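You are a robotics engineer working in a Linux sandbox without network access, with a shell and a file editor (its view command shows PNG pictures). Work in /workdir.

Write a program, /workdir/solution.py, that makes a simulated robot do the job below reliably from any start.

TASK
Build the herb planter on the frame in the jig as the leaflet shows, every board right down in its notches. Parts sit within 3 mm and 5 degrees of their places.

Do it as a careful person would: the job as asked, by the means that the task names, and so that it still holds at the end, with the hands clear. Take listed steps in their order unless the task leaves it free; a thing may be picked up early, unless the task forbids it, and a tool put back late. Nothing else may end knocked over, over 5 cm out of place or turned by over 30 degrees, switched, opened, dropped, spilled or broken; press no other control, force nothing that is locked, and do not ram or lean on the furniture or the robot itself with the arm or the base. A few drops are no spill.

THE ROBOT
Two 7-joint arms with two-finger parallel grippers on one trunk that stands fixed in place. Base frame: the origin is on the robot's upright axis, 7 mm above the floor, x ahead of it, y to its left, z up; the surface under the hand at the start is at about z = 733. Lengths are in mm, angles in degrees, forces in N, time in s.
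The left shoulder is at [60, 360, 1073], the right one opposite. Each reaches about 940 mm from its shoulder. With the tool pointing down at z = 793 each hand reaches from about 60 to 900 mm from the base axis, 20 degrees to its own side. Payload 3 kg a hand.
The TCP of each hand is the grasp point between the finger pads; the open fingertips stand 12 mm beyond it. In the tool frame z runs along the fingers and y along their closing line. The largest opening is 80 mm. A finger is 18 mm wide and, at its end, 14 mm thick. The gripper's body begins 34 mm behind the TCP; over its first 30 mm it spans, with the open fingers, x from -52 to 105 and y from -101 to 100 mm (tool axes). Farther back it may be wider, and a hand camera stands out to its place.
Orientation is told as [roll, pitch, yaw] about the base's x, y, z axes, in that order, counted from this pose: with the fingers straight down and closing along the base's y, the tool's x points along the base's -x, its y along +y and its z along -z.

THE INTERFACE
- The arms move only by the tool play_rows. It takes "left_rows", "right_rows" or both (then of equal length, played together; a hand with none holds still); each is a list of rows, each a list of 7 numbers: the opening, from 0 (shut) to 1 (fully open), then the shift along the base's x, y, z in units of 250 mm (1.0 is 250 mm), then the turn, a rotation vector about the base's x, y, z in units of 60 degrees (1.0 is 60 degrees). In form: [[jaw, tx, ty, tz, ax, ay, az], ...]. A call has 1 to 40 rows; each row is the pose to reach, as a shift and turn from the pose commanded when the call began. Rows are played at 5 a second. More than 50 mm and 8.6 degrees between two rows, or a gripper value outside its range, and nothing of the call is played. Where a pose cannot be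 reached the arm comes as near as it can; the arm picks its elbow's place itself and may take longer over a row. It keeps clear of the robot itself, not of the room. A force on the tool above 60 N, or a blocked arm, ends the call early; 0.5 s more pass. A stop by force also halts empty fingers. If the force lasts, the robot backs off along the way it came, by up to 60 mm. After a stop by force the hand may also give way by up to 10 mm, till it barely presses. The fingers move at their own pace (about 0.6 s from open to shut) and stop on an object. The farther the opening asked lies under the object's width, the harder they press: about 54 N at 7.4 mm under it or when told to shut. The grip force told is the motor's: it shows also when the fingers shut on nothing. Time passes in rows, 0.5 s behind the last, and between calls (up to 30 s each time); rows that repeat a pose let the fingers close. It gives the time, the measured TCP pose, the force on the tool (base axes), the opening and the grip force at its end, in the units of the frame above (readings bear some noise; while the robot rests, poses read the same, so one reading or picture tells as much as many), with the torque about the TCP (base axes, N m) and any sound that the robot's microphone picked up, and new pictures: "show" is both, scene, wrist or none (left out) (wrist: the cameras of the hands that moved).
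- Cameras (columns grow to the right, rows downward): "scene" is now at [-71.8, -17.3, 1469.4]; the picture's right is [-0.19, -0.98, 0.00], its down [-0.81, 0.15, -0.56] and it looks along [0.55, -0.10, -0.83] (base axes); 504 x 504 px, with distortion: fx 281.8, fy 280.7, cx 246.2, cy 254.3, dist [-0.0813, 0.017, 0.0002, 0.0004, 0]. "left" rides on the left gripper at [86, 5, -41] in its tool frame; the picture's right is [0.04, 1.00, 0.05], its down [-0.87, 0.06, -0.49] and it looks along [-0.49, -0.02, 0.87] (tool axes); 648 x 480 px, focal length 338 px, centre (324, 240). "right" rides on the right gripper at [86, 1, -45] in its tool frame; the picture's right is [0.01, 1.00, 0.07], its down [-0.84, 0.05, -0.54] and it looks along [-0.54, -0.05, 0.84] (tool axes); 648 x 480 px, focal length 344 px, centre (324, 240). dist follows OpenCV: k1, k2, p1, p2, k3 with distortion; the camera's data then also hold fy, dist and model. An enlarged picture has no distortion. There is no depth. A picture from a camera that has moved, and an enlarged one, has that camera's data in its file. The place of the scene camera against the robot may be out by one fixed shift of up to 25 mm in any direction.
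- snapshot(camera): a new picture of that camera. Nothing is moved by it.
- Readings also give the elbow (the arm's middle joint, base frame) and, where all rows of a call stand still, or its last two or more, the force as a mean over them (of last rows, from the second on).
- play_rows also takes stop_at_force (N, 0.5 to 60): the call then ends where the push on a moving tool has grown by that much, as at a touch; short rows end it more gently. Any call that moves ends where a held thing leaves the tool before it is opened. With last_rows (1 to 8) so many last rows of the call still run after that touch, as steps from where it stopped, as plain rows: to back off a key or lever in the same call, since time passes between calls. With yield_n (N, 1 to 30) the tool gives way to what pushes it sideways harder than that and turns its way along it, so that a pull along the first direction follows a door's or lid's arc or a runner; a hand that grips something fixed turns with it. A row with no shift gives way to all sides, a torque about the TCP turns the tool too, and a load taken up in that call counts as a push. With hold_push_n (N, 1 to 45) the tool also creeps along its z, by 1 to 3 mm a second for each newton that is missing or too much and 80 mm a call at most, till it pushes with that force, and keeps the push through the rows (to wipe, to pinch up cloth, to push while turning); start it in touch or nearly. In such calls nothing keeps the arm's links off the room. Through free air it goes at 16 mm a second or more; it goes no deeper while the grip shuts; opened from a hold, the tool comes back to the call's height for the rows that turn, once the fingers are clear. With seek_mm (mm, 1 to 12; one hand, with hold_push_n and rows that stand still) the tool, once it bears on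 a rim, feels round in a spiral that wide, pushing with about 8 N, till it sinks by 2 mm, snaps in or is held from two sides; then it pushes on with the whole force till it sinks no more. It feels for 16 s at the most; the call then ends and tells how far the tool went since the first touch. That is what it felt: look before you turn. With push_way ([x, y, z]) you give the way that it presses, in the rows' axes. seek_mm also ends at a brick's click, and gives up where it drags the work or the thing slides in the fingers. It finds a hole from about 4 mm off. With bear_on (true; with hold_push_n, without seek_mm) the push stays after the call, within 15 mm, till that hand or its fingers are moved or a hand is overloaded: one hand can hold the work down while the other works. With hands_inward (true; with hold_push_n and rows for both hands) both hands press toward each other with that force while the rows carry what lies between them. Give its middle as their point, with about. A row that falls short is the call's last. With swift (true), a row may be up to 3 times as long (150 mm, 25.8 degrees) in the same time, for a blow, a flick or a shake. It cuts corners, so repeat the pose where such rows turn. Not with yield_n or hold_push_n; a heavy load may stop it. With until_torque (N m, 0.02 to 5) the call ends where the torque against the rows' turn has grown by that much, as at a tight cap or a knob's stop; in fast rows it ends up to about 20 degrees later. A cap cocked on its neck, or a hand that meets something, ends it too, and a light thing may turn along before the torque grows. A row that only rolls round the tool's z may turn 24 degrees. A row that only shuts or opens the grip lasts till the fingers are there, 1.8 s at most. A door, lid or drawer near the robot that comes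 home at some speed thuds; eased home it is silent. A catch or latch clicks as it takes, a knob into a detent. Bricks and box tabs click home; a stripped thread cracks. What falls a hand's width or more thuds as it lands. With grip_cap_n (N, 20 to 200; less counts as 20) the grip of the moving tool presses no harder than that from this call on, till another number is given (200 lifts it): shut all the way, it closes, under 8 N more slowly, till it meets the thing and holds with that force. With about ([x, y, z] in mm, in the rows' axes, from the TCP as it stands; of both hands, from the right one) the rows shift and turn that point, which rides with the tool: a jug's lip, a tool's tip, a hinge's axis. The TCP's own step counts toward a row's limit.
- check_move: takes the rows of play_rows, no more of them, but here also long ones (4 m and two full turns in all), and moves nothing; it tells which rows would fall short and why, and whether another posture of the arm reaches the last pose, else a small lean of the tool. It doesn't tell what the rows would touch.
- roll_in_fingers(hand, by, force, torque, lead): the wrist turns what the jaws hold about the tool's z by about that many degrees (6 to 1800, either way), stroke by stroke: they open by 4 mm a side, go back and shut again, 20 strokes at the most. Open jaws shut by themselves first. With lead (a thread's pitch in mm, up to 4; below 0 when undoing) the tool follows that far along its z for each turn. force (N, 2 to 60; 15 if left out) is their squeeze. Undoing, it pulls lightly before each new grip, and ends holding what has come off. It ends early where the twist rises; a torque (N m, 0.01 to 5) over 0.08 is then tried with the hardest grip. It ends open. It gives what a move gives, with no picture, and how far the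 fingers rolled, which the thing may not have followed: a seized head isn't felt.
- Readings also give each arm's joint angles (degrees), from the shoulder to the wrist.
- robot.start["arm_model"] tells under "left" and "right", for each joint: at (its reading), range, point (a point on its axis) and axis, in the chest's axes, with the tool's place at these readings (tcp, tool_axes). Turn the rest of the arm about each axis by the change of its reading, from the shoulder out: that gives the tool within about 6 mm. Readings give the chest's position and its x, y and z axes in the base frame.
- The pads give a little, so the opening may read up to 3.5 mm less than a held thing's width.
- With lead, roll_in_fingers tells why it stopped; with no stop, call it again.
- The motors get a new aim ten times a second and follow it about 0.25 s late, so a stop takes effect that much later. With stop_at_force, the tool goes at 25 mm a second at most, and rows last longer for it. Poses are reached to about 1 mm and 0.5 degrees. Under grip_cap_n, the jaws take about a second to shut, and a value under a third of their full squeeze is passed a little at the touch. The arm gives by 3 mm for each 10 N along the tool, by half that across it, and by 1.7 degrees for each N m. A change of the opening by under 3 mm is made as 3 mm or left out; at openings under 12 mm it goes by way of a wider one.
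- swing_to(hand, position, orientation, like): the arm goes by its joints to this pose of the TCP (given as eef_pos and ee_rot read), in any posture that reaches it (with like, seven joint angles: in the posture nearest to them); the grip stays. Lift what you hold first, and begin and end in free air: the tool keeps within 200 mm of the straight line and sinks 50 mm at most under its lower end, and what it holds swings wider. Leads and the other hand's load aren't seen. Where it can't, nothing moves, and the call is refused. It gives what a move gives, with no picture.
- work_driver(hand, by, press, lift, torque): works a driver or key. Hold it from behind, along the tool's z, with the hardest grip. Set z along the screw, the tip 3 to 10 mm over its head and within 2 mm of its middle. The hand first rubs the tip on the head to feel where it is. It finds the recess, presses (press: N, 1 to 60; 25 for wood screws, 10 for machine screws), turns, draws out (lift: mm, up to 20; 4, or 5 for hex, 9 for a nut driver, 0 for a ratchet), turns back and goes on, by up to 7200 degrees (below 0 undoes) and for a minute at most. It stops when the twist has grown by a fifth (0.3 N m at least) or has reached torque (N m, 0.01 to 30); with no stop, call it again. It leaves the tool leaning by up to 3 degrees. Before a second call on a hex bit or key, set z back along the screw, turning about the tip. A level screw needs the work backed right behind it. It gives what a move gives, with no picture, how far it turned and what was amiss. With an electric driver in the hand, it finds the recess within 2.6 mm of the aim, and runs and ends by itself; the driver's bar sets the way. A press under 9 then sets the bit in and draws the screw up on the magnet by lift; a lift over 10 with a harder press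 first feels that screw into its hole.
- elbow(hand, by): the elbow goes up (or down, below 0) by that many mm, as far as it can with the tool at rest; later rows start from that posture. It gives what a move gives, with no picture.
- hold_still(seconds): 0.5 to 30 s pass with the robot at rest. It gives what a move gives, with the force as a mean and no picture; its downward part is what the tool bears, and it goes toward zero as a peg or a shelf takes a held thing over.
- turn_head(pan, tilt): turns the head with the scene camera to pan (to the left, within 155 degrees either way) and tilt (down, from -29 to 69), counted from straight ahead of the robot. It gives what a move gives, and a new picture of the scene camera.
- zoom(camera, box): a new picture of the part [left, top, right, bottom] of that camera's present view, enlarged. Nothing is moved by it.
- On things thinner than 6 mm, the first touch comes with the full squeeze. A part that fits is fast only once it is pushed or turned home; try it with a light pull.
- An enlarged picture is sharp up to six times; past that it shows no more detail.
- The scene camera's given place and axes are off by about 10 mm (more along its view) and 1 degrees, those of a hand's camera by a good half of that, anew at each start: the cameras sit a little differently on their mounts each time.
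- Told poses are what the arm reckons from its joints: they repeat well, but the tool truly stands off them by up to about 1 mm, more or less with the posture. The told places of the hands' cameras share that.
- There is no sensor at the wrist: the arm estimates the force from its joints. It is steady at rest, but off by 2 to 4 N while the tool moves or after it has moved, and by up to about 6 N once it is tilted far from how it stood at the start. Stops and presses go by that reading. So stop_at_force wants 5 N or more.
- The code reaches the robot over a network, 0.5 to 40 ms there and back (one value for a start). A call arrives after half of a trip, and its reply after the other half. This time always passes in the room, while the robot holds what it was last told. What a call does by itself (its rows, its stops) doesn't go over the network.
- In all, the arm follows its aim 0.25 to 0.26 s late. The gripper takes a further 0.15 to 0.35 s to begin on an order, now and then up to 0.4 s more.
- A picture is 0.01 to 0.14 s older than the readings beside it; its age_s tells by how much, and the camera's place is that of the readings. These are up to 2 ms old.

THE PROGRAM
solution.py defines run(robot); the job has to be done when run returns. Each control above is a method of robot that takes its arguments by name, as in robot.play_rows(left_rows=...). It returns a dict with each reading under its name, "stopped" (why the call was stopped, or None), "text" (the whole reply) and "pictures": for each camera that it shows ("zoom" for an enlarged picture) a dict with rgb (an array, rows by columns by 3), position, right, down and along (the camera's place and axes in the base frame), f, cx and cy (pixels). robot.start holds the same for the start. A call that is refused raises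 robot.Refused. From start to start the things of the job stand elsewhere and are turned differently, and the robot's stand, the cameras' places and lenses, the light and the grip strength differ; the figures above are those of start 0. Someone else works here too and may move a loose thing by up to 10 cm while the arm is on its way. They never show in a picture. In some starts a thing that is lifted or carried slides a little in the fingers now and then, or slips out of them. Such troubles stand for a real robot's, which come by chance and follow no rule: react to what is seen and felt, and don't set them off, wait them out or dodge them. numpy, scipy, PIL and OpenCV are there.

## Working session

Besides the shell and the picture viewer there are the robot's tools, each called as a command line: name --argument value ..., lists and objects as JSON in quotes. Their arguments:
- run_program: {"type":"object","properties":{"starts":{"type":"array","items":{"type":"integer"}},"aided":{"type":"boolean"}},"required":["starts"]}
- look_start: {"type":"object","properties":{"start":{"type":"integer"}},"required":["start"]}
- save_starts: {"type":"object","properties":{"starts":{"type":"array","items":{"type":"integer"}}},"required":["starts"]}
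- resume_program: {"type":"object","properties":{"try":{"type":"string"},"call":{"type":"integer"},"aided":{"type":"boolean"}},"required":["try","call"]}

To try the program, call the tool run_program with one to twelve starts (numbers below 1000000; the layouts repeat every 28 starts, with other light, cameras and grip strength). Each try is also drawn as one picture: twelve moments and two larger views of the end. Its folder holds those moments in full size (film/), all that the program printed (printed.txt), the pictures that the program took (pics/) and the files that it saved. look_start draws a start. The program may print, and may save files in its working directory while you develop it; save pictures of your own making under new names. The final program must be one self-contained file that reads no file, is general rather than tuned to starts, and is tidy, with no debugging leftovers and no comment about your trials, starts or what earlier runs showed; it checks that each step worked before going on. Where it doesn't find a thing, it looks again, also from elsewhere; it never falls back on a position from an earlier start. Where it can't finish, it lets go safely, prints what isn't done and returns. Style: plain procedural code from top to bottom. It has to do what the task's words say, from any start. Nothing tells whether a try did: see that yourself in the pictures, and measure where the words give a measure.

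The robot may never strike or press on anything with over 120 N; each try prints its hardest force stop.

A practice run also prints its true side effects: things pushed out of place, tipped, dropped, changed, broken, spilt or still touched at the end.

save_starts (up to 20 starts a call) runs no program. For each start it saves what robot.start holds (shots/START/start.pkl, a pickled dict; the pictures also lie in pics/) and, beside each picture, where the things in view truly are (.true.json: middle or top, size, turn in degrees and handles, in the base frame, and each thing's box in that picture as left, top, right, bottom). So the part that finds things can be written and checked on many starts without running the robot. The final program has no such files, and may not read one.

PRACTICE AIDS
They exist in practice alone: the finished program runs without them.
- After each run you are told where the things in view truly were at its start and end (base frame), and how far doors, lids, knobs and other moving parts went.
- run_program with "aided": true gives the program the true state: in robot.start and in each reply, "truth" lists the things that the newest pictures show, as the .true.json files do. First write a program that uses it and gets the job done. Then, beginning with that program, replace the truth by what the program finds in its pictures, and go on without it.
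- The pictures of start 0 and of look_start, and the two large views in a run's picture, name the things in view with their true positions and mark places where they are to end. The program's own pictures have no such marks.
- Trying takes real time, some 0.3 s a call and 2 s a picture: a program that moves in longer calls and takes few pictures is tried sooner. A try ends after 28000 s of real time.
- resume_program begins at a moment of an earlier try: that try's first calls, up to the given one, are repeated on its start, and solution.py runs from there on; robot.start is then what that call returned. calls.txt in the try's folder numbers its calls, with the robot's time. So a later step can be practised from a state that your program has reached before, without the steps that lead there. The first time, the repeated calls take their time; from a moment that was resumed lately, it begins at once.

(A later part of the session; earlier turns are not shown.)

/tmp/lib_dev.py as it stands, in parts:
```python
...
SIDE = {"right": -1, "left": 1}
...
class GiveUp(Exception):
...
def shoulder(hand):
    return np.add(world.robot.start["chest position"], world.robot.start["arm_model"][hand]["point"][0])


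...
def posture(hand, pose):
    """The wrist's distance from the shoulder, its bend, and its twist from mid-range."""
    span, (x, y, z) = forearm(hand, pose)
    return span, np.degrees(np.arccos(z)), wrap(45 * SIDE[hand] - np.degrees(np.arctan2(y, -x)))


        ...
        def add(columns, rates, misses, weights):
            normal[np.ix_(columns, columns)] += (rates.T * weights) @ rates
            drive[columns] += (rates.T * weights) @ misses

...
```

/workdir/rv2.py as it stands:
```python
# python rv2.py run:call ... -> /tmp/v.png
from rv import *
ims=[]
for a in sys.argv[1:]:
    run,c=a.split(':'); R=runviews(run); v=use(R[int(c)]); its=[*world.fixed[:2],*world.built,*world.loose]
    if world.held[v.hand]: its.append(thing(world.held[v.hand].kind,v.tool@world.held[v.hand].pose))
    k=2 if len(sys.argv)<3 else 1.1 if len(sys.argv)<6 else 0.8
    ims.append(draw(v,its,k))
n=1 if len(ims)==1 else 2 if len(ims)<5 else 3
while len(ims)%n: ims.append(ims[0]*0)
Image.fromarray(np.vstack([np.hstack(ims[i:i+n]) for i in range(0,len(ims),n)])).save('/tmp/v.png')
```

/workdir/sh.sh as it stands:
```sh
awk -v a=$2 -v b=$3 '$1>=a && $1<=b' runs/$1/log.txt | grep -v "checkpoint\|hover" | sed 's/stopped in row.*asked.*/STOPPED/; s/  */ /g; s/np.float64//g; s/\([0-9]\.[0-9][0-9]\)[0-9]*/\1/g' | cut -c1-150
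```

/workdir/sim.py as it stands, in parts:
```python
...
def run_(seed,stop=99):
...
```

run_program --starts '[21,22,2,3,5,17,25,27]'

```text
start 21: the program ran to its end; ended at 333 s after 202 calls; force stops 0; side effects: none; picture: runs/034_start21/film.png
truly, at the start (base frame, mm): floor slat middle [936.0, -395.0, 757.0], turned -101.0 degrees; floor slat middle [810.0, -332.0, 757.0], turned 35.0 degrees; floor slat middle [568.0, -548.0, 757.0], turned -85.0 degrees; long notched board middle [684.0, 134.0, 770.0], turned -2.0 degrees; long notched board middle [500.0, -421.0, 770.0], turned 178.0 degrees; short notched board middle [616.0, -228.0, 770.0], turned -3.0 degrees; short notched board middle [640.0, -282.0, 756.0], turned -3.0 degrees; long notched board middle [467.0, 163.0, 770.0], turned -95.0 degrees; long notched board middle [703.0, 253.0, 770.0], turned -4.0 degrees; short notched board middle [590.0, -379.0, 770.0], turned 165.0 degrees; short notched board middle [674.0, 217.0, 770.0], turned 176.0 degrees; long notched board middle [610.0, -340.0, 770.0], turned -10.0 degrees; long notched board middle [698.0, 448.0, 770.0], turned 161.0 degrees; short notched board middle [685.0, 176.0, 770.0], turned 174.0 degrees; short notched board middle [715.0, -492.0, 756.0], turned 16.0 degrees; dowelled strip middle [407.0, -110.0, 767.0], turned -110.0 degrees
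truly, at the end (base frame, mm): floor slat middle [675.0, -54.0, 779.0], turned 174.0 degrees; floor slat middle [681.0, 8.0, 779.0], turned -6.0 degrees; floor slat middle [668.0, -115.0, 779.0], turned 174.0 degrees; long notched board middle [684.0, 134.0, 770.0], turned -2.0 degrees; long notched board middle [500.0, -421.0, 770.0], turned 178.0 degrees; short notched board middle [616.0, -228.0, 770.0], turned -3.0 degrees; short notched board middle [640.0, -282.0, 756.0], turned -3.0 degrees; long notched board middle [467.0, 163.0, 770.0], turned -95.0 degrees; long notched board middle [703.0, 253.0, 770.0], turned -4.0 degrees; short notched board middle [590.0, -379.0, 770.0], turned 165.0 degrees; short notched board middle [674.0, 217.0, 770.0], turned 176.0 degrees; long notched board middle [610.0, -340.0, 770.0], turned -10.0 degrees; long notched board middle [698.0, 448.0, 770.0], turned 161.0 degrees; short notched board middle [685.0, 176.0, 770.0], turned 174.0 degrees; short notched board middle [715.0, -492.0, 756.0], turned 16.0 degrees; dowelled strip middle [407.0, -110.0, 767.0], turned -110.0 degrees

start 22: the program ran to its end; ended at 240 s after 144 calls; force stops 0; side effects: none; picture: runs/034_start22/film.png
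truly, at the start (base frame, mm): floor slat middle [908.0, -567.0, 738.0], turned -87.0 degrees; floor slat middle [798.0, -420.0, 738.0], turned -75.0 degrees; floor slat middle [704.0, -674.0, 738.0], turned 129.0 degrees; long notched board middle [617.0, -393.0, 750.0], turned 177.0 degrees; long notched board middle [486.0, -232.0, 750.0], turned 71.0 degrees; short notched board middle [636.0, -340.0, 750.0], turned 5.0 degrees; short notched board middle [622.0, -519.0, 750.0], turned 174.0 degrees; long notched board middle [399.0, -177.0, 750.0], turned 104.0 degrees; long notched board middle [712.0, 127.0, 750.0], turned -2.0 degrees; short notched board middle [589.0, -463.0, 737.0], turned 169.0 degrees; short notched board middle [639.0, -5.0, 750.0], turned -10.0 degrees; long notched board middle [698.0, 179.0, 737.0], turned 173.0 degrees; long notched board middle [785.0, 276.0, 737.0], turned 12.0 degrees; short notched board middle [572.0, -557.0, 750.0], turned 3.0 degrees; short notched board middle [463.0, -610.0, 737.0], turned -12.0 degrees; dowelled strip middle [788.0, 89.0, 747.0], turned -179.0 degrees
truly, at the end (base frame, mm): floor slat middle [668.0, -182.0, 759.0], turned 173.0 degrees; floor slat middle [674.0, -123.0, 759.0], turned 174.0 degrees; floor slat middle [661.0, -240.0, 759.0], turned 173.0 degrees; long notched board middle [617.0, -393.0, 750.0], turned 177.0 degrees; long notched board middle [486.0, -232.0, 750.0], turned 71.0 degrees; short notched board middle [636.0, -340.0, 750.0], turned 5.0 degrees; short notched board middle [622.0, -519.0, 750.0], turned 174.0 degrees; long notched board middle [399.0, -177.0, 750.0], turned 104.0 degrees; long notched board middle [712.0, 127.0, 750.0], turned -2.0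 degrees; short notched board middle [589.0, -463.0, 737.0], turned 169.0 degrees; short notched board middle [639.0, -5.0, 750.0], turned -10.0 degrees; long notched board middle [698.0, 179.0, 737.0], turned 173.0 degrees; long notched board middle [785.0, 276.0, 737.0], turned 12.0 degrees; short notched board middle [572.0, -557.0, 750.0], turned 3.0 degrees; short notched board middle [463.0, -610.0, 737.0], turned -12.0 degrees; dowelled strip middle [788.0, 89.0, 747.0], turned -179.0 degrees

start 2: the program ran to its end; ended at 222 s after 142 calls; force stops 0; side effects: none; picture: runs/034_start2/film.png
truly, at the start (base frame, mm): floor slat middle [804.0, -421.0, 744.0], turned -118.0 degrees; floor slat middle [909.0, -483.0, 744.0], turned 115.0 degrees; floor slat middle [807.0, -558.0, 744.0], turned 50.0 degrees; long notched board middle [709.0, -43.0, 756.0], turned -1.0 degrees; long notched board middle [729.0, 11.0, 756.0], turned -8.0 degrees; short notched board middle [674.0, -423.0, 756.0], turned 3.0 degrees; short notched board middle [643.0, -474.0, 756.0], turned 16.0 degrees; long notched board middle [470.0, -349.0, 756.0], turned 40.0 degrees; long notched board middle [691.0, 101.0, 756.0], turned 14.0 degrees; short notched board middle [661.0, -514.0, 756.0], turned 5.0 degrees; short notched board middle [651.0, -549.0, 756.0], turned 3.0 degrees; long notched board middle [559.0, -605.0, 756.0], turned 3.0 degrees; long notched board middle [699.0, 263.0, 743.0], turned -173.0 degrees; short notched board middle [742.0, 182.0, 756.0], turned 5.0 degrees; short notched board middle [755.0, -694.0, 743.0], turned 57.0 degrees; dowelled strip middle [486.0, 26.0, 753.0], turned -79.0 degrees
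truly, at the end (base frame, mm): floor slat middle [692.0, -223.0, 765.0], turned 177.0 degrees; floor slat middle [695.0, -166.0, 765.0], turned -3.0 degrees; floor slat middle [689.0, -281.0, 765.0], turned -3.0 degrees; long notched board middle [709.0, -43.0, 756.0], turned -1.0 degrees; long notched board middle [729.0, 11.0, 756.0], turned -8.0 degrees; short notched board middle [674.0, -423.0, 756.0], turned 3.0 degrees; short notched board middle [643.0, -474.0, 756.0], turned 16.0 degrees; long notched board middle [470.0, -349.0, 756.0], turned 40.0 degrees; long notched board middle [691.0, 101.0, 756.0], turned 14.0 degrees; short notched board middle [661.0, -514.0, 756.0], turned 5.0 degrees; short notched board middle [651.0, -549.0, 756.0], turned 3.0 degrees; long notched board middle [559.0, -605.0, 756.0], turned 3.0 degrees; long notched board middle [699.0, 263.0, 743.0], turned -173.0 degrees; short notched board middle [742.0, 182.0, 756.0], turned 5.0 degrees; short notched board middle [755.0, -694.0, 743.0], turned 57.0 degrees; dowelled strip middle [486.0, 26.0, 753.0], turned -79.0 degrees

start 3: the program ran to its end; ended at 265 s after 157 calls; force stops 0; side effects: none; picture: runs/034_start3/film.png
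truly, at the start (base frame, mm): floor slat middle [903.0, -361.0, 742.0], turned 89.0 degrees; floor slat middle [845.0, -493.0, 742.0], turned 58.0 degrees; floor slat middle [665.0, -648.0, 742.0], turned -112.0 degrees; long notched board middle [649.0, -496.0, 753.0], turned -174.0 degrees; long notched board middle [768.0, 123.0, 753.0], turned -9.0 degrees; short notched board middle [608.0, -317.0, 753.0], turned 7.0 degrees; short notched board middle [631.0, -270.0, 753.0], turned -3.0 degrees; long notched board middle [524.0, -152.0, 753.0], turned 93.0 degrees; long notched board middle [665.0, 210.0, 753.0], turned -2.0 degrees; short notched board middle [548.0, -370.0, 753.0], turned 13.0 degrees; short notched board middle [774.0, -372.0, 753.0], turned 21.0 degrees; long notched board middle [614.0, 45.0, 753.0], turned -170.0 degrees; long notched board middle [584.0, 305.0, 741.0], turned 6.0 degrees; short notched board middle [557.0, -451.0, 753.0], turned 8.0 degrees; short notched board middle [654.0, 84.0, 753.0], turned -172.0 degrees; dowelled strip middle [670.0, 264.0, 751.0], turned -176.0 degrees
truly, at the end (base frame, mm): floor slat middle [677.0, -168.0, 762.0], turned 180.0 degrees; floor slat middle [677.0, -53.0, 762.0], turned 0.0 degrees; floor slat middle [677.0, -111.0, 762.0], turned 180.0 degrees; long notched board middle [649.0, -496.0, 753.0], turned -174.0 degrees; long notched board middle [768.0, 123.0, 753.0], turned -9.0 degrees; short notched board middle [608.0, -317.0, 753.0], turned 7.0 degrees; short notched board middle [631.0, -270.0, 753.0], turned -3.0 degrees; long notched board middle [524.0, -152.0, 753.0], turned 93.0 degrees; long notched board middle [665.0, 210.0, 753.0], turned -2.0 degrees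; short notched board middle [548.0, -370.0, 753.0], turned 13.0 degrees; short notched board middle [774.0, -372.0, 753.0], turned 21.0 degrees; long notched board middle [614.0, 45.0, 753.0], turned -170.0 degrees; long notched board middle [584.0, 305.0, 741.0], turned 6.0 degrees; short notched board middle [557.0, -451.0, 753.0], turned 8.0 degrees; short notched board middle [654.0, 84.0, 753.0], turned -172.0 degrees; dowelled strip middle [670.0, 264.0, 751.0], turned -176.0 degrees

start 5: the program ran to its end; ended at 270 s after 161 calls; force stops 0; side effects: none; picture: runs/034_start5/film.png
truly, at the start (base frame, mm): floor slat middle [806.0, -358.0, 750.0], turned 104.0 degrees; floor slat middle [897.0, -469.0, 750.0], turned 85.0 degrees; floor slat middle [728.0, -549.0, 750.0], turned -95.0 degrees; long notched board middle [696.0, 59.0, 761.0], turned -15.0 degrees; long notched board middle [481.0, -9.0, 761.0], turned 93.0 degrees; short notched board middle [681.0, -281.0, 761.0], turned -12.0 degrees; short notched board middle [715.0, 211.0, 761.0], turned 178.0 degrees; long notched board middle [708.0, 176.0, 761.0], turned -7.0 degrees; long notched board middle [572.0, -333.0, 761.0], turned 171.0 degrees; short notched board middle [370.0, -253.0, 761.0], turned -23.0 degrees; short notched board middle [577.0, -413.0, 761.0], turned -16.0 degrees; long notched board middle [532.0, -467.0, 761.0], turned 165.0 degrees; long notched board middle [739.0, 376.0, 749.0], turned 154.0 degrees; short notched board middle [733.0, 267.0, 761.0], turned 175.0 degrees; short notched board middle [466.0, -573.0, 749.0], turned 149.0 degrees; dowelled strip middle [667.0, 127.0, 759.0], turned -23.0 degrees
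truly, at the end (base frame, mm): floor slat middle [680.0, -45.0, 771.0], turned -7.0 degrees; floor slat middle [673.0, -104.0, 771.0], turned -7.0 degrees; floor slat middle [667.0, -162.0, 771.0], turned 173.0 degrees; long notched board middle [696.0, 59.0, 761.0], turned -15.0 degrees; long notched board middle [481.0, -9.0, 761.0], turned 93.0 degrees; short notched board middle [681.0, -281.0, 761.0], turned -12.0 degrees; short notched board middle [715.0, 211.0, 761.0], turned 178.0 degrees; long notched board middle [708.0, 176.0, 761.0], turned -7.0 degrees; long notched board middle [572.0, -333.0, 761.0], turned 171.0 degrees; short notched board middle [370.0, -253.0, 761.0], turned -23.0 degrees; short notched board middle [577.0, -413.0, 761.0], turned -16.0 degrees; long notched board middle [532.0, -467.0, 761.0], turned 165.0 degrees; long notched board middle [739.0, 376.0, 749.0], turned 154.0 degrees; short notched board middle [733.0, 267.0, 761.0], turned 175.0 degrees; short notched board middle [466.0, -573.0, 749.0], turned 149.0 degrees; dowelled strip middle [667.0, 127.0, 759.0], turned -23.0 degrees

start 17: the program ran to its end; ended at 219 s after 135 calls; force stops 0; side effects: none; picture: runs/034_start17/film.png
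truly, at the start (base frame, mm): floor slat middle [842.0, -361.0, 741.0], turned -143.0 degrees; floor slat middle [940.0, -424.0, 741.0], turned -172.0 degrees; floor slat middle [834.0, -449.0, 741.0], turned 157.0 degrees; long notched board middle [708.0, 7.0, 740.0], turned 177.0 degrees; long notched board middle [419.0, 11.0, 752.0], turned -74.0 degrees; short notched board middle [680.0, -301.0, 752.0], turned 0.0 degrees; short notched board middle [627.0, 188.0, 752.0], turned -13.0 degrees; long notched board middle [400.0, -245.0, 752.0], turned -121.0 degrees; long notched board middle [599.0, -344.0, 752.0], turned -23.0 degrees; short notched board middle [561.0, -414.0, 752.0], turned -12.0 degrees; short notched board middle [609.0, -479.0, 752.0], turned -3.0 degrees; long notched board middle [766.0, 258.0, 740.0], turned -8.0 degrees; long notched board middle [777.0, 360.0, 740.0], turned 19.0 degrees; short notched board middle [493.0, -540.0, 740.0], turned 149.0 degrees; short notched board middle [722.0, -661.0, 740.0], turned 124.0 degrees; dowelled strip middle [715.0, 81.0, 750.0], turned 174.0 degrees
truly, at the end (base frame, mm): floor slat middle [688.0, -88.0, 761.0], turned 175.0 degrees; floor slat middle [680.0, -200.0, 761.0], turned -5.0 degrees; floor slat middle [685.0, -144.0, 761.0], turned 175.0 degrees; long notched board middle [708.0, 7.0, 740.0], turned 177.0 degrees; long notched board middle [419.0, 11.0, 752.0], turned -74.0 degrees; short notched board middle [680.0, -301.0, 752.0], turned 0.0 degrees; short notched board middle [627.0, 188.0, 752.0], turned -13.0 degrees; long notched board middle [400.0, -245.0, 752.0], turned -121.0 degrees; long notched board middle [599.0, -344.0, 752.0], turned -23.0 degrees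; short notched board middle [561.0, -414.0, 752.0], turned -12.0 degrees; short notched board middle [609.0, -479.0, 752.0], turned -3.0 degrees; long notched board middle [766.0, 258.0, 740.0], turned -8.0 degrees; long notched board middle [777.0, 360.0, 740.0], turned 19.0 degrees; short notched board middle [493.0, -540.0, 740.0], turned 149.0 degrees; short notched board middle [722.0, -661.0, 740.0], turned 124.0 degrees; dowelled strip middle [715.0, 81.0, 750.0], turned 174.0 degrees

start 25: the program ran to its end; ended at 381 s after 227 calls; force stops 0; side effects: none; picture: runs/034_start25/film.png
truly, at the start (base frame, mm): floor slat middle [840.0, -391.0, 757.0], turned -105.0 degrees; floor slat middle [933.0, -475.0, 757.0], turned 62.0 degrees; floor slat middle [919.0, -313.0, 757.0], turned -81.0 degrees; long notched board middle [749.0, 64.0, 768.0], turned -5.0 degrees; long notched board middle [725.0, 216.0, 768.0], turned -8.0 degrees; short notched board middle [680.0, -285.0, 768.0], turned 5.0 degrees; short notched board middle [684.0, -358.0, 768.0], turned -6.0 degrees; long notched board middle [708.0, 158.0, 768.0], turned 8.0 degrees; long notched board middle [433.0, 90.0, 768.0], turned -159.0 degrees; short notched board middle [506.0, -356.0, 756.0], turned 38.0 degrees; short notched board middle [711.0, -404.0, 768.0], turned -6.0 degrees; long notched board middle [733.0, 281.0, 768.0], turned -14.0 degrees; long notched board middle [687.0, 414.0, 756.0], turned -1.0 degrees; short notched board middle [716.0, 109.0, 768.0], turned -6.0 degrees; short notched board middle [665.0, -630.0, 756.0], turned -126.0 degrees; dowelled strip middle [449.0, -178.0, 766.0], turned -87.0 degrees
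truly, at the end (base frame, mm): floor slat middle [714.0, -116.0, 777.0], turned -180.0 degrees; floor slat middle [714.0, -60.0, 777.0], turned 0.0 degrees; floor slat middle [714.0, -172.0, 777.0], turned -180.0 degrees; long notched board middle [749.0, 64.0, 768.0], turned -5.0 degrees; long notched board middle [725.0, 216.0, 768.0], turned -8.0 degrees; short notched board middle [680.0, -285.0, 768.0], turned 5.0 degrees; short notched board middle [684.0, -358.0, 768.0], turned -6.0 degrees; long notched board middle [708.0, 158.0, 768.0], turned 8.0 degrees; long notched board middle [433.0, 90.0, 768.0], turned -159.0 degrees; short notched board middle [506.0, -356.0, 756.0], turned 38.0 degrees; short notched board middle [711.0, -404.0, 768.0], turned -6.0 degrees; long notched board middle [733.0, 281.0, 768.0], turned -14.0 degrees; long notched board middle [687.0, 414.0, 756.0], turned -1.0 degrees; short notched board middle [716.0, 109.0, 768.0], turned -6.0 degrees; short notched board middle [665.0, -630.0, 756.0], turned -126.0 degrees; dowelled strip middle [449.0, -178.0, 766.0], turned -87.0 degrees

start 27: the program ran to its end; ended at 268 s after 164 calls; force stops 0; side effects: none; picture: runs/034_start27/film.png
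truly, at the start (base frame, mm): floor slat middle [887.0, -413.0, 746.0], turned -83.0 degrees; floor slat middle [792.0, -634.0, 746.0], turned 89.0 degrees; floor slat middle [878.0, -273.0, 746.0], turned 168.0 degrees; long notched board middle [417.0, -62.0, 758.0], turned -10.0 degrees; long notched board middle [722.0, 118.0, 758.0], turned 3.0 degrees; short notched board middle [621.0, -297.0, 745.0], turned -3.0 degrees; short notched board middle [401.0, -177.0, 758.0], turned -136.0 degrees; long notched board middle [617.0, 148.0, 758.0], turned 8.0 degrees; long notched board middle [663.0, -547.0, 758.0], turned -1.0 degrees; short notched board middle [650.0, 76.0, 758.0], turned -3.0 degrees; short notched board middle [720.0, -468.0, 758.0], turned -18.0 degrees; long notched board middle [637.0, 262.0, 758.0], turned 5.0 degrees; long notched board middle [659.0, -413.0, 758.0], turned -12.0 degrees; short notched board middle [432.0, -393.0, 745.0], turned 73.0 degrees; short notched board middle [602.0, 196.0, 758.0], turned 10.0 degrees; dowelled strip middle [565.0, 393.0, 756.0], turned 161.0 degrees
truly, at the end (base frame, mm): floor slat middle [681.0, -178.0, 768.0], turned -176.0 degrees; floor slat middle [676.0, -115.0, 768.0], turned 4.0 degrees; floor slat middle [673.0, -51.0, 768.0], turned 4.0 degrees; long notched board middle [417.0, -62.0, 758.0], turned -10.0 degrees; long notched board middle [722.0, 118.0, 758.0], turned 3.0 degrees; short notched board middle [621.0, -297.0, 745.0], turned -3.0 degrees; short notched board middle [401.0, -177.0, 758.0], turned -136.0 degrees; long notched board middle [617.0, 148.0, 758.0], turned 8.0 degrees; long notched board middle [663.0, -547.0, 758.0], turned -1.0 degrees; short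 notched board middle [650.0, 76.0, 758.0], turned -3.0 degrees; short notched board middle [720.0, -468.0, 758.0], turned -18.0 degrees; long notched board middle [637.0, 262.0, 758.0], turned 5.0 degrees; long notched board middle [659.0, -413.0, 758.0], turned -12.0 degrees; short notched board middle [432.0, -393.0, 745.0], turned 73.0 degrees; short notched board middle [602.0, 196.0, 758.0], turned 10.0 degrees; dowelled strip middle [565.0, 393.0, 756.0], turned 161.0 degrees
```

```bash
cd /workdir; for s in 21 22 2 3 5 17 25 27; do echo "== $s"; grep -E "SLIDE|slid|SETBACK|RIGHTED|DETOUR|NO ROUTE|SHORT|STOP|SOUND|PICK|SWING" -A0 runs/034_start$s/log.txt | grep -v '^--' | cut -c1-175; grep -A1 slid runs/034_start$s/log.txt | grep confirm; done; cat /tmp/b.out; wc -l /tmp/s?.txt
```

```text
== 21
  58   86.1 PICK right cap 2 [846.68 -15.49 757.68] grip [60.82  0.   45.5 ] jaw 34.49 cost 9.46 False
  73  138.0 SLIDE right cap [ 882.78 -124.17  780.99] [ 0.61 -0.3  -0.73] [-67.61 -18.12   0.  ] [0. 0. 0.] [703.44  35.19  47.68]
  81  155.5 slid [ 1.6   1.49  6.5   0.04 -0.58  0.22] [1.5, 0.8, 11.7] None [12.9, 58.9, 7.4, 77.3, -79.7, 33.3, -72.9]
  83  157.3 SETBACK things are not where they were
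 133  219.6 SLIDE right slat [ 925.16 -429.02  780.9 ] [ 0.45 -0.14 -0.88] [-104.3   -29.07   -0.47] [ 2.37  7.64 -0.  ] [711.24  31.   113.09]
 133  219.6 RIGHTED [ 925.16 -429.02  840.9 ]
 139  247.3 slid [ 3.11 -0.07  6.97  0.21 -0.9  -0.18] [3.2, -0.4, 10.0] None [-8.9, 55.0, 1.6, 85.2, -12.3, 19.6, -159.8]
 141  249.1 PICK right slat 2 [ 811.37 -331.97  757.68] grip [ 0.    0.   14.23] jaw 47.98 cost 5.27 True
 141  249.1 RIGHTED [ 811.37 -331.97  841.92]
 162  277.5 PICK right slat 2 [ 845.68 -418.56  757.69] grip [0.  0.  6.1] jaw 57.98 cost 3.14 True
 182  303.6 PICK right slat 2 [ 569.02 -547.83  757.68] grip [-0.    0.   14.23] jaw 57.98 cost 5.3 True
  83  157.3 confirm cap [26.92 11.6  -0.   -0.   -0.   -1.75] 0.09 True
 141  249.1 confirm slat [10.6   3.46  0.01  0.   -0.    0.68] 0.8 False
== 22
  53   74.8 SLIDE right cap [ 886.36 -210.1   761.58] [ 0.56 -0.39 -0.73] [ -31.06 -115.91    0.  ] [0. 0. 0.] [697.28  35.88  40.72]
  60  114.2 slid [ 1.81  2.26  7.    0.01 -0.37  0.52] [-0.6, 2.0, 10.0] None [5.7, 62.7, -3.5, 73.8, -71.9, 23.7, -77.7]
  62  115.9 PICK right cap 2 [ 855.5  -326.67  738.78] grip [-22.63   0.24  12.65] jaw 37.5 cost 12.05 False
  75  140.7 SLIDE right slat [ 901.63 -566.91  761.66] [ 0.44 -0.42 -0.8 ] [-127.01   -2.86   -0.57] [11.05 11.57 -0.  ] [711.27  28.87  72.89]
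  82  157.8 slid [ 2.03  0.81  7.37 -0.07 -0.48 -0.1 ] [1.0, 0.7, 10.0] None [-32.7, 57.2, 19.2, 85.8, -55.0, 27.9, -113.9]
  84  159.5 PICK right slat 2 [ 797.77 -420.35  738.79] grip [ 0.    0.   14.19] jaw 55.36 cost 4.79 True
 104  185.5 PICK right slat 2 [ 778.38 -565.27  738.79] grip [0.   0.   6.63] jaw 55.36 cost 2.91 True
 124  211.4 PICK right slat 2 [ 703.83 -673.8   738.79] grip [ 0.   -0.   14.19] jaw 55.36 cost 4.79 True
  62  115.9 confirm cap [-2.42 -2.15 -0.01  0.01 -0.   -0.17] 0.73 False
  84  159.5 confirm slat [-4.42  3.18  0.   -0.    0.   -0.65] 0.77 False
== 2
  55   74.7 SLIDE right slat [ 900.58 -466.37  767.44] [ 0.41 -0.55 -0.73] [-48.3   12.94   0.  ] [0. 0. 0.] [703.37  38.01  43.2 ]
  61  106.0 slid [ 2.2   0.24  7.2  -0.16 -0.29 -0.05] [2.0, -0.8, 10.8] None [-7.4, 63.8, 5.7, 70.1, -73.1, 37.3, -74.4]
  63  107.8 SLIDE right cap [ 913.22 -298.27  767.44] [ 0.54 -0.42 -0.73] [-35.36 -35.36   0.  ] [0. 0. 0.] [705.95  35.11  47.37]
  68  118.3 slid [ 1.66  1.37  6.8  -0.07 -0.45  0.25] [4.1, 1.6, 10.4] None [-1.8, 66.9, 8.7, 65.7, -76.3, 32.9, -81.0]
  70  120.0 PICK right cap 2 [ 882.83 -287.99  744.82] grip [-22.18   0.24  12.76] jaw 36.86 cost 12.65 False
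  85  145.8 PICK right slat 2 [ 860.9  -470.91  744.82] grip [-1.68 -0.   15.5 ] jaw 54.57 cost 6.9 True
 105  173.5 PICK right slat 2 [ 804.13 -421.02  744.82] grip [-0.    0.    6.79] jaw 54.57 cost 2.82 True
 123  196.3 PICK right slat 2 [ 807.18 -558.97  744.82] grip [-0.   -0.   14.17] jaw 54.57 cost 5.15 True
  63  107.8 confirm slat [-2.35 -0.55  0.   -0.   -0.    0.09] 0.65 False
  70  120.0 confirm cap [-1.55 -0.73  0.   -0.    0.    0.25] 0.57 False
== 3
  51   71.5 SLIDE right cap [ 883.75 -157.63  764.25] [ 0.6  -0.32 -0.73] [ -28.47 -106.25    0.  ] [0. 0. 0.] [700.57  34.13  44.35]
  57  106.2 slid [ 1.6   2.4   6.8   0.   -0.46  0.03] [0.0, -0.4, 11.3] None [4.4, 63.3, 4.6, 72.3, -79.1, 26.7, -78.0]
  59  108.0 PICK right cap 2 [ 863.65 -218.44  741.63] grip [30.    0.   20.66] jaw 44.88 cost 5.93 False
  59  108.0 RIGHTED [ 858.38 -253.31  820.78]
  72  135.1 SLIDE right slat [ 902.55 -361.85  764.31] [ 0.45 -0.46 -0.77] [-38.82 144.89   0.  ] [0. 0. 0.] [700.28  36.46  46.93]
  79  154.9 slid [ 1.08  0.35  7.   -0.25 -0.46  0.01] [-0.5, -4.1, 11.3] None [8.2, 71.4, 11.9, 56.5, -66.7, 48.1, -79.1]
  81  156.6 PICK right slat 2 [ 845.41 -494.56  741.63] grip [-11.07   0.    14.17] jaw 54.5 cost 5.81 True
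 102  183.8 PICK right slat 2 [ 865.12 -215.51  741.63] grip [-35.28   0.13  10.57] jaw 55.64 cost 12.0 False
 116  210.3 PICK right slat 2 [ 664.56 -649.61  741.63] grip [0.  0.  6.8] jaw 54.5 cost 2.6 True
 137  237.3 PICK right slat 2 [ 547.85 -612.17  741.63] grip [ 0.    0.   14.17] jaw 54.5 cost 5.95 True
  59  108.0 confirm cap [-1.08 -2.07 -0.    0.    0.   -0.09] 0.68 False
  81  156.6 confirm slat [-2.05  1.37 -0.   -0.    0.    0.19] 0.56 False
== 5
  58   87.3 SLIDE right cap [ 853.24 -147.9   772.54] [ 0.59 -0.34 -0.73] [-35.36 -35.36   0.  ] [0. 0. 0.] [678.91  34.1   35.32]
  64  119.9 slid [ 1.43  2.41  7.   -0.14 -0.38 -0.08] [4.6, 3.0, 10.4] None [11.1, 59.0, 6.0, 78.2, -79.0, 33.6, -71.0]
  66  121.6 SLIDE left cap [881.22 141.73 772.63] [ 0.52  0.3  -0.8 ] [-28.28 -28.28   0.  ] [0. 0. 0.] [706.88  38.8  -54.77]
  74  138.6 slid [ 1.92 -0.61  6.6   0.05 -0.55 -0.11] [2.8, 0.4, 9.4] None [14.9, 71.3, 10.0, 55.9, -60.8, 41.3, -90.3]
  76  140.4 PICK left cap 2 [852.59 112.11 749.74] grip [ 0.   -0.24 12.65] jaw 41.55 cost 12.78 False
  90  167.0 SLIDE right slat [ 898.37 -470.55  772.45] [ 0.29 -0.37 -0.88] [-90.   0.   0.] [0. 0. 0.] [711.54  43.51  67.99]
 100  188.8 slid [ 1.94  0.61  7.3  -0.4  -0.3   0.04] [4.6, 1.7, 12.1] None [-7.4, 55.3, 0.2, 83.7, -46.5, 27.9, -95.7]
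 102  190.6 PICK right slat 2 [ 806.41 -358.7   749.75] grip [ 0.    0.   14.19] jaw 55.41 cost 4.82 True
 122  216.8 PICK right slat 2 [ 806.44 -468.19  749.75] grip [-0.    0.    6.62] jaw 55.41 cost 2.85 True
 142  242.3 PICK right slat 2 [ 728.06 -549.71  749.75] grip [ 0.    0.   14.19] jaw 55.41 cost 4.57 True
  66  121.6 confirm cap [-1.64 -1.71 -0.    0.    0.    0.43] 0.72 False
  76  140.4 confirm cap [-1.94 -0.11 -0.01 -0.01  0.   -0.07] 0.8 False
 102  190.6 confirm slat [-2.25 -0.23 -0.   -0.   -0.    0.01] 0.74 False
== 17
  49   70.7 SLIDE right cap [ 893.15 -136.05  763.69] [ 0.61 -0.31 -0.73] [-35.   -60.62   0.  ] [0. 0. 0.] [712.82  36.76  50.62]
  55  104.0 slid [ 1.86  2.18  7.1   0.01 -0.46 -0.01] [3.8, 0.2, 8.9] None [9.6, 66.3, 5.5, 66.9, -74.6, 30.6, -80.6]
  57  105.8 SLIDE right cap [ 856.66 -148.56  763.68] [ 0.59 -0.34 -0.73] [ -7.76 -28.98   0.  ] [0. 0. 0.] [683.6   34.25  35.84]
  62  114.9 slid [ 1.88  0.76  6.9  -0.13 -0.5   0.02] [3.0, -1.4, 9.9] None [11.9, 65.9, 5.5, 67.3, -73.5, 34.3, -77.8]
  64  116.6 PICK right slat 2 [ 842.35 -360.48  741.27] grip [-0.    0.   14.16] jaw 53.5 cost 5.41 True
  83  142.0 PICK right slat 2 [ 834.17 -448.59  741.27] grip [ 0. -0.  7.] jaw 53.5 cost 3.27 True
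 101  164.3 PICK right slat 2 [ 940.24 -424.18  741.27] grip [-30.79   0.    21.16] jaw 53.5 cost 12.59 False
 115  188.6 PICK right slat 2 [ 416.83 -583.8   741.27] grip [-1.67  0.   15.48] jaw 53.5 cost 6.99 True
  57  105.8 confirm cap [ 1.28  0.87 -0.    0.   -0.   -0.69] 0.79 False
  64  116.6 confirm cap [-0.69  0.84 -0.01  0.01 -0.   -0.51] 0.8 False
== 25
  51   72.6 SLIDE right cap [ 879.23 -128.91  779.99] [ 0.61 -0.3  -0.73] [  0. -70.   0.] [0. 0. 0.] [699.83  34.74  45.78]
  57  104.7 slid [ 1.57  0.43  6.9  -0.12 -0.72 -0.03] [3.2, 4.1, 9.5] None [7.1, 68.9, 9.5, 61.0, -74.1, 32.8, -86.3]
  59  106.5 PICK right cap 2 [ 883.79 -154.6   757.66] grip [-74.47   0.24  12.96] jaw 32.59 cost 16.11 False
  74  135.2 PICK right slat 2 [ 838.48 -390.52  757.68] grip [0.  0.  7.1] jaw 53.0 cost 2.89 False
  86  160.0 SLIDE right slat [ 917.26 -311.57  779.99] [ 0.51 -0.46 -0.73] [-103.92  -60.      0.  ] [0. 0. 0.] [709.07  38.97  47.81]
  92  175.9 slid [ 2.08  0.72  7.5   0.12 -0.52  0.08] [6.0, 3.2, 11.4] None [8.6, 54.2, -10.5, 86.8, -71.4, 22.5, -69.1]
  94  177.6 SLIDE right slat [ 930.63 -473.8   779.99] [ 0.54 -0.42 -0.73] [-131.11  -39.4    -0.35] [12.18 15.87 -0.  ] [712.2   27.34  63.61]
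  99  191.1 slid [ 3.2   1.43  7.35  0.04 -0.41 -0.12] [6.3, 2.1, 10.2] None [-22.6, 55.2, 12.7, 85.3, -47.3, 24.8, -119.0]
 101  192.8 PICK right slat 2 [ 814.43 -371.04  757.68] grip [-0.    0.   14.15] jaw 53.0 cost 5.19 True
 109  208.2 STOP stopped in row 16 (right hand): the held thing left the tool; the commanded pose is now the measured one
 109  208.2 SETBACK stopped in row 16 (right hand): the held thing left the tool; the commanded pose is now the measured one
 160  267.8 PICK right slat 2 [717.83 -60.54 776.99] grip [-0.    0.   14.15] jaw 53.0 cost 4.6 False
 172  306.1 PICK right slat 2 [ 796.53 -510.53  757.68] grip [ 0.    0.   14.15] jaw 53.0 cost 5.15 True
 190  331.0 PICK right slat 2 [ 605.23 -537.1   757.68] grip [0.  0.  7.1] jaw 53.0 cost 3.19 True
 208  353.6 PICK right slat 2 [ 545.22 -656.87  757.68] grip [ 0.    0.   14.15] jaw 53.0 cost 5.37 True
  59  106.5 confirm cap [-1.19  0.39 -0.01 -0.    0.   -0.34] 0.59 False
  94  177.6 confirm slat [-2.25  0.13  0.   -0.    0.    0.23] 0.69 False
 101  192.8 confirm slat [-7.83  2.36 -0.01 -0.    0.    0.05] 0.73 False
== 27
  56   77.7 SLIDE right slat [ 886.11 -411.77  770.04] [ 0.45 -0.51 -0.73] [-21.21 -21.21   0.  ] [0. 0. 0.] [684.81  34.62  37.03]
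  62  110.1 slid [ 2.13  0.91  6.8  -0.18 -0.25  0.  ] [2.4, 1.7, 10.1] None [-8.9, 65.1, 9.7, 68.2, -76.9, 36.5, -77.2]
  64  111.8 PICK left cap 2 [837.19 -63.42 746.71] grip [71.52  0.   51.65] jaw 41.59 cost 8.66 False
  80  146.6 SLIDE right cap [ 899.37 -106.46  770.04] [ 0.66 -0.16 -0.73] [-70.   0.   0.] [0. 0. 0.] [713.07  27.1   62.94]
  89  164.8 slid [ 2.64  0.76  6.8  -0.07 -0.6   0.  ] [2.4, -0.5, 10.5] None [15.0, 64.2, 4.5, 70.3, -78.5, 23.9, -82.4]
  91  166.5 PICK right slat 2 [ 877.87 -272.88  746.71] grip [-1.69  0.   15.56] jaw 58.12 cost 6.73 True
 111  194.7 PICK right slat 2 [ 792.07 -633.76  746.71] grip [0.   0.   6.08] jaw 58.12 cost 3.06 True
 129  219.1 PICK right slat 2 [ 865.1  -433.42  746.71] grip [22.9   0.13 15.62] jaw 59.39 cost 13.76 False
 144  242.7 PICK right slat 2 [ 528.43 -464.69  746.71] grip [-1.69  0.   15.56] jaw 58.12 cost 5.57 True
  64  111.8 confirm slat [-2.66 -0.02  0.    0.   -0.    0.05] 0.63 False
  91  166.5 confirm cap [-2.22 -0.76  0.01 -0.01 -0.   -0.64] 0.8 False
  27 /tmp/s0.txt
  26 /tmp/s1.txt
  53 total
```

```bash
cd /workdir && bash sh.sh 034_start21 73 84 | cut -c1-180; python rv2.py 034_start21:78 034_start21:83 034_start21:141 034_start22:84; cat /tmp/s?.txt | grep -vE " ok " ; ps aux | grep sim.py | head
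```

```text
 73 138.0 SLIDE right cap [ 882.78 -124.17 780.99] [ 0.61 -0.3 -0.73] [-67.61 -18.12 0. ] [0. 0. 0.] [703.44 35.19 47.68]
 78 148.2 confirm cap [-0.96 1.49 0. -0. 0. 0.07] 0.66 False
 80 152.0 feel [ 0.61 0.39 5.5 -0.09 -0.51 -0.01] [-3.9, -0.5, 11.2] None
 81 155.5 slid [ 1.6 1.49 6.5 0.04 -0.58 0.22] [1.5, 0.8, 11.7] None [12.9, 58.9, 7.4, 77.3, -79.7, 33.3, -72.9]
 83 157.3 confirm cap [26.92 11.6 -0. -0. -0. -1.75] 0.09 True
 83 157.3 SETBACK things are not where they were
agent    14687  0.0  0.0   4320  2696 ?        S    11:09   0:00 grep sim.py
```

View /tmp/v.png

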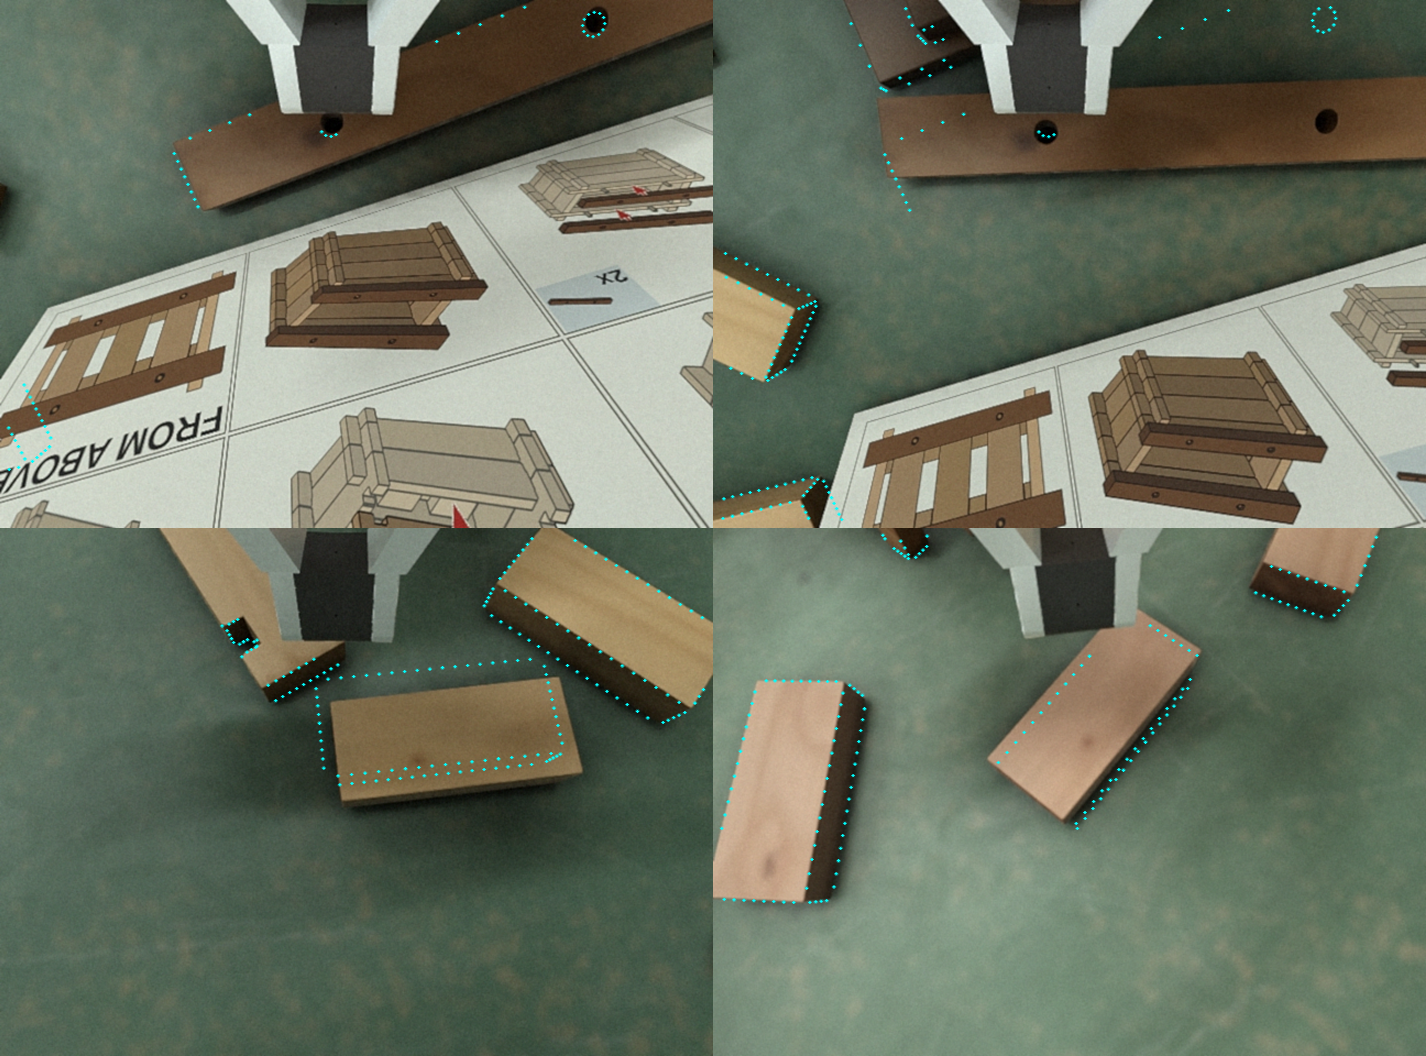

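```bash
cd /workdir && while pgrep -f "sim.py 16" >/dev/null; do sleep 10; done; cat /tmp/b.out
```

```text
Still running in the background as job /tmp/bash_jobs.1000/fcc8da7c9ef4 (pid 14706).
```

```bash
cd /workdir && wc -l /tmp/s?.txt; cat /tmp/s?.txt | grep -vE " ok "; cat /tmp/s?.txt | grep BAD;  cat /tmp/s?.txt | awk '$10>9'
```

```text
  116 /tmp/s0.txt
  116 /tmp/s1.txt
  232 total
206 ok built 19 far 940 slides 1 downs 6 righted 0 detour 2 BAD NOROUTE awkward [7.0, 10.5, 7.1] cpu 17
330 ok built 19 far 940 slides 2 downs 2 righted 0 detour 2 BADBAD NOROUTE awkward [7.5] cpu 17
```

```bash
cd /workdir && export OMP_NUM_THREADS=1; v=1 python sim.py 206 330 | grep -B2 -A1 -E "DETOUR|BAD|NO ROUTE" | cut -c1-220; cat /tmp/s?.txt | grep -c NOROUTE;  cat /tmp/s?.txt | awk '{print $8}' | sort -n | uniq -c; cat /tmp/s?.txt | grep -o "awkward.*\]" | tr -d 'awkrd[],' | tr ' ' '\n' | grep . | sort -n | tail -12 | xargs
```

```text
    14 pick right short [ 574. -725.] 3.1 True [607.  47. -77.]
    15 pick right strip [ 611. -376.] 5.6 True [438.  21. -46.]
    15 DETOUR [0, 0, 0, 0, 0, 0, 0] [ 551.73 -374.79  825.25] [array([279.81,  10.47,   0.09]), array([557.85,  84.93,  85.04])]
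    15 NO ROUTE [ 551.73 -374.79  825.25]
    15 DETOUR [0, 0, 0, 0, 0, 0, 0] [ 432.41 -477.38  810.23] [array([297.56,  11.79,   0.51]), array([557.36,  84.95,  82.19])]
    15 BAD right [ 552. -375.  800.] [ 552. -375. 1020.] [292.   5. -51.] [430.  23. -42.] travel set_down_
    15 down [ 433. -418.]
--
    17 pick right cap [ 433. -418.] 2.7 True [359.  34. -64.]
    18 pick right cap [441. 142.] 1.9 True [605.  59. -41.]
206 ok built 19 far 940 slides 1 downs 6 righted 0 detour 2 BAD NOROUTE awkward [7.0, 10.5, 7.1] cpu 16
    0 slide right slat [ 897. -393.] [-80.   0.] [690.  36.  40.] [43. 43.] [ 0. -0.]
--
    14 pick right short [ 658. -632.] 3.1 True [624.  50. -85.]
    15 pick right strip [ 645. -293.] 3.7 True [421.  23. -45.]
    15 DETOUR [0, 0, 0, 0, 0, 0, 0] [ 620.03 -295.68  835.86] [array([282.92,   1.33,  27.33]), array([397.14,  67.72,  79.58])]
    15 NO ROUTE [ 620.03 -295.68  835.86]
    15 BAD right [ 330. -400. 1070.] [ 620. -296.  836.] [275.   1. -45.] [397.  71.  80.] travel pick
    15 DETOUR [0, 0, 0, 0, 0, 0, 0] [ 742.   -125.26  949.84] [array([384.06,   1.03,   0.2 ]), array([698.96, 102.79, 122.74])]
    15 BAD right [ 620. -296.  811.] [ 620. -296. 1020.] [384.   2. -45.] [404.  19. 134.] travel put_in_
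    16 pick right strip [ 737. -484.] 1.4 True [661.  69. -38.]
--
    17 pick right cap [ 592. -476.] 1.9 True [509.  45. -71.]
    18 pick left cap [350. 364.] 2.7 True [280.  31.  35.]
330 ok built 19 far 940 slides 2 downs 2 righted 0 detour 2 BADBAD NOROUTE awkward [7.5] cpu 17
9
     32 0
    105 1
     69 2
     25 3
      5 4
      1 5
11.4 11.4 11.5 11.7 11.9 12.1 12.3 12.3 12.6 12.8 13.1 13.3
```

```bash
cd /workdir && cat /tmp/b.out; grep BAD /tmp/b.txt; cat > t56.py <<'E'
from sim import *
old=dev.coordinates
def co(hand,pose):
    c=old(hand,pose)
    out = pose[:3, 3] - 207 * pose[:3, 2] - shoulder(hand)
    mid=np.degrees(np.arctan2(out[1], out[0])) - 45 * SIDE[hand]; p=posture(hand,pose)
    if abs(c[5]-mid-0.65*p[2])>150: S.add((hand,*pose[:3,3].round(),*np.round(p),round(c[5]-mid),round(c[5]-mid-0.65*p[2])))
    return c
dev.coordinates=co
for a in sys.argv[1:]:
    S=set(); run_(int(a))
    for s in sorted(S): print('    ',*s)
E
export OMP_NUM_THREADS=1; python t56.py $(seq 0 2 27) 330 > /tmp/s0.txt & python t56.py $(seq 1 2 27) 206 > /tmp/s1.txt; wait; cat /tmp/s?.txt | grep -B1 '^   ' | cut -c1-120
```

```text
300
206 ok built 19 far 940 slides 1 downs 6 righted 0 detour 2 BAD NOROUTE awkward [7.0, 10.5, 7.1] cpu 17
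330 ok built 19 far 940 slides 2 downs 2 righted 0 detour 2 BADBAD NOROUTE awkward [7.5] cpu 17
408 ok built 19 far 913 slides 0 downs 5 righted 2 detour 2 BADBAD NOROUTE awkward [7.0] cpu 11
14 ok built 19 far 920 slides 1 downs 2 righted 0 detour 2  NOROUTE awkward [9.9] cpu 12
     right 526.0 -419.0 753.0 416.0 24.0 -50.0 -213 -181
     right 526.0 -419.0 788.0 408.0 21.0 -52.0 -213 -179
     right 526.0 -419.0 798.0 406.0 19.0 -53.0 -213 -179
     right 526.0 -419.0 823.0 401.0 16.0 -54.0 -213 -178
     right 526.0 -419.0 928.0 340.0 11.0 -37.0 -213 -189
     right 526.0 -419.0 930.0 336.0 12.0 -37.0 -213 -189
     right 526.0 -419.0 1020.0 275.0 10.0 -87.0 -213 -157
--
26 ok built 19 far 895 slides 1 downs 6 righted 0 detour 2  NOROUTE awkward [] cpu 18
     right 559.0 -382.0 754.0 443.0 22.0 -54.0 -210 -175
     right 559.0 -382.0 789.0 434.0 18.0 -56.0 -210 -173
     right 559.0 -382.0 799.0 431.0 17.0 -57.0 -210 -173
     right 559.0 -382.0 824.0 425.0 15.0 -59.0 -210 -172
     right 559.0 -382.0 929.0 351.0 12.0 -48.0 -210 -179
     right 559.0 -382.0 931.0 348.0 13.0 -48.0 -210 -179
     right 559.0 -382.0 1020.0 306.0 10.0 -91.0 -210 -151
330 ok built 19 far 940 slides 2 downs 2 righted 0 detour 2 BADBAD NOROUTE awkward [7.5] cpu 16
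     right 620.0 -296.0 766.0 421.0 23.0 -45.0 135 164
     right 620.0 -296.0 801.0 408.0 20.0 -45.0 135 164
     right 620.0 -296.0 811.0 404.0 19.0 -45.0 135 164
     right 620.0 -296.0 836.0 397.0 16.0 -45.0 135 164
     right 620.0 -296.0 941.0 384.0 1.0 -30.0 135 154
--
206 ok built 19 far 940 slides 1 downs 6 righted 0 detour 2 BAD NOROUTE awkward [7.0, 10.5, 7.1] cpu 16
     right 552.0 -375.0 755.0 438.0 21.0 -46.0 -224 -194
     right 552.0 -375.0 790.0 431.0 17.0 -46.0 -224 -194
     right 552.0 -375.0 800.0 430.0 16.0 -46.0 -224 -194
     right 552.0 -375.0 825.0 427.0 13.0 -46.0 -224 -194
     right 552.0 -375.0 930.0 300.0 23.0 -41.0 136 163
     right 552.0 -375.0 933.0 298.0 23.0 -42.0 136 163
     right 552.0 -375.0 1020.0 296.0 7.0 -51.0 -224 -191
```

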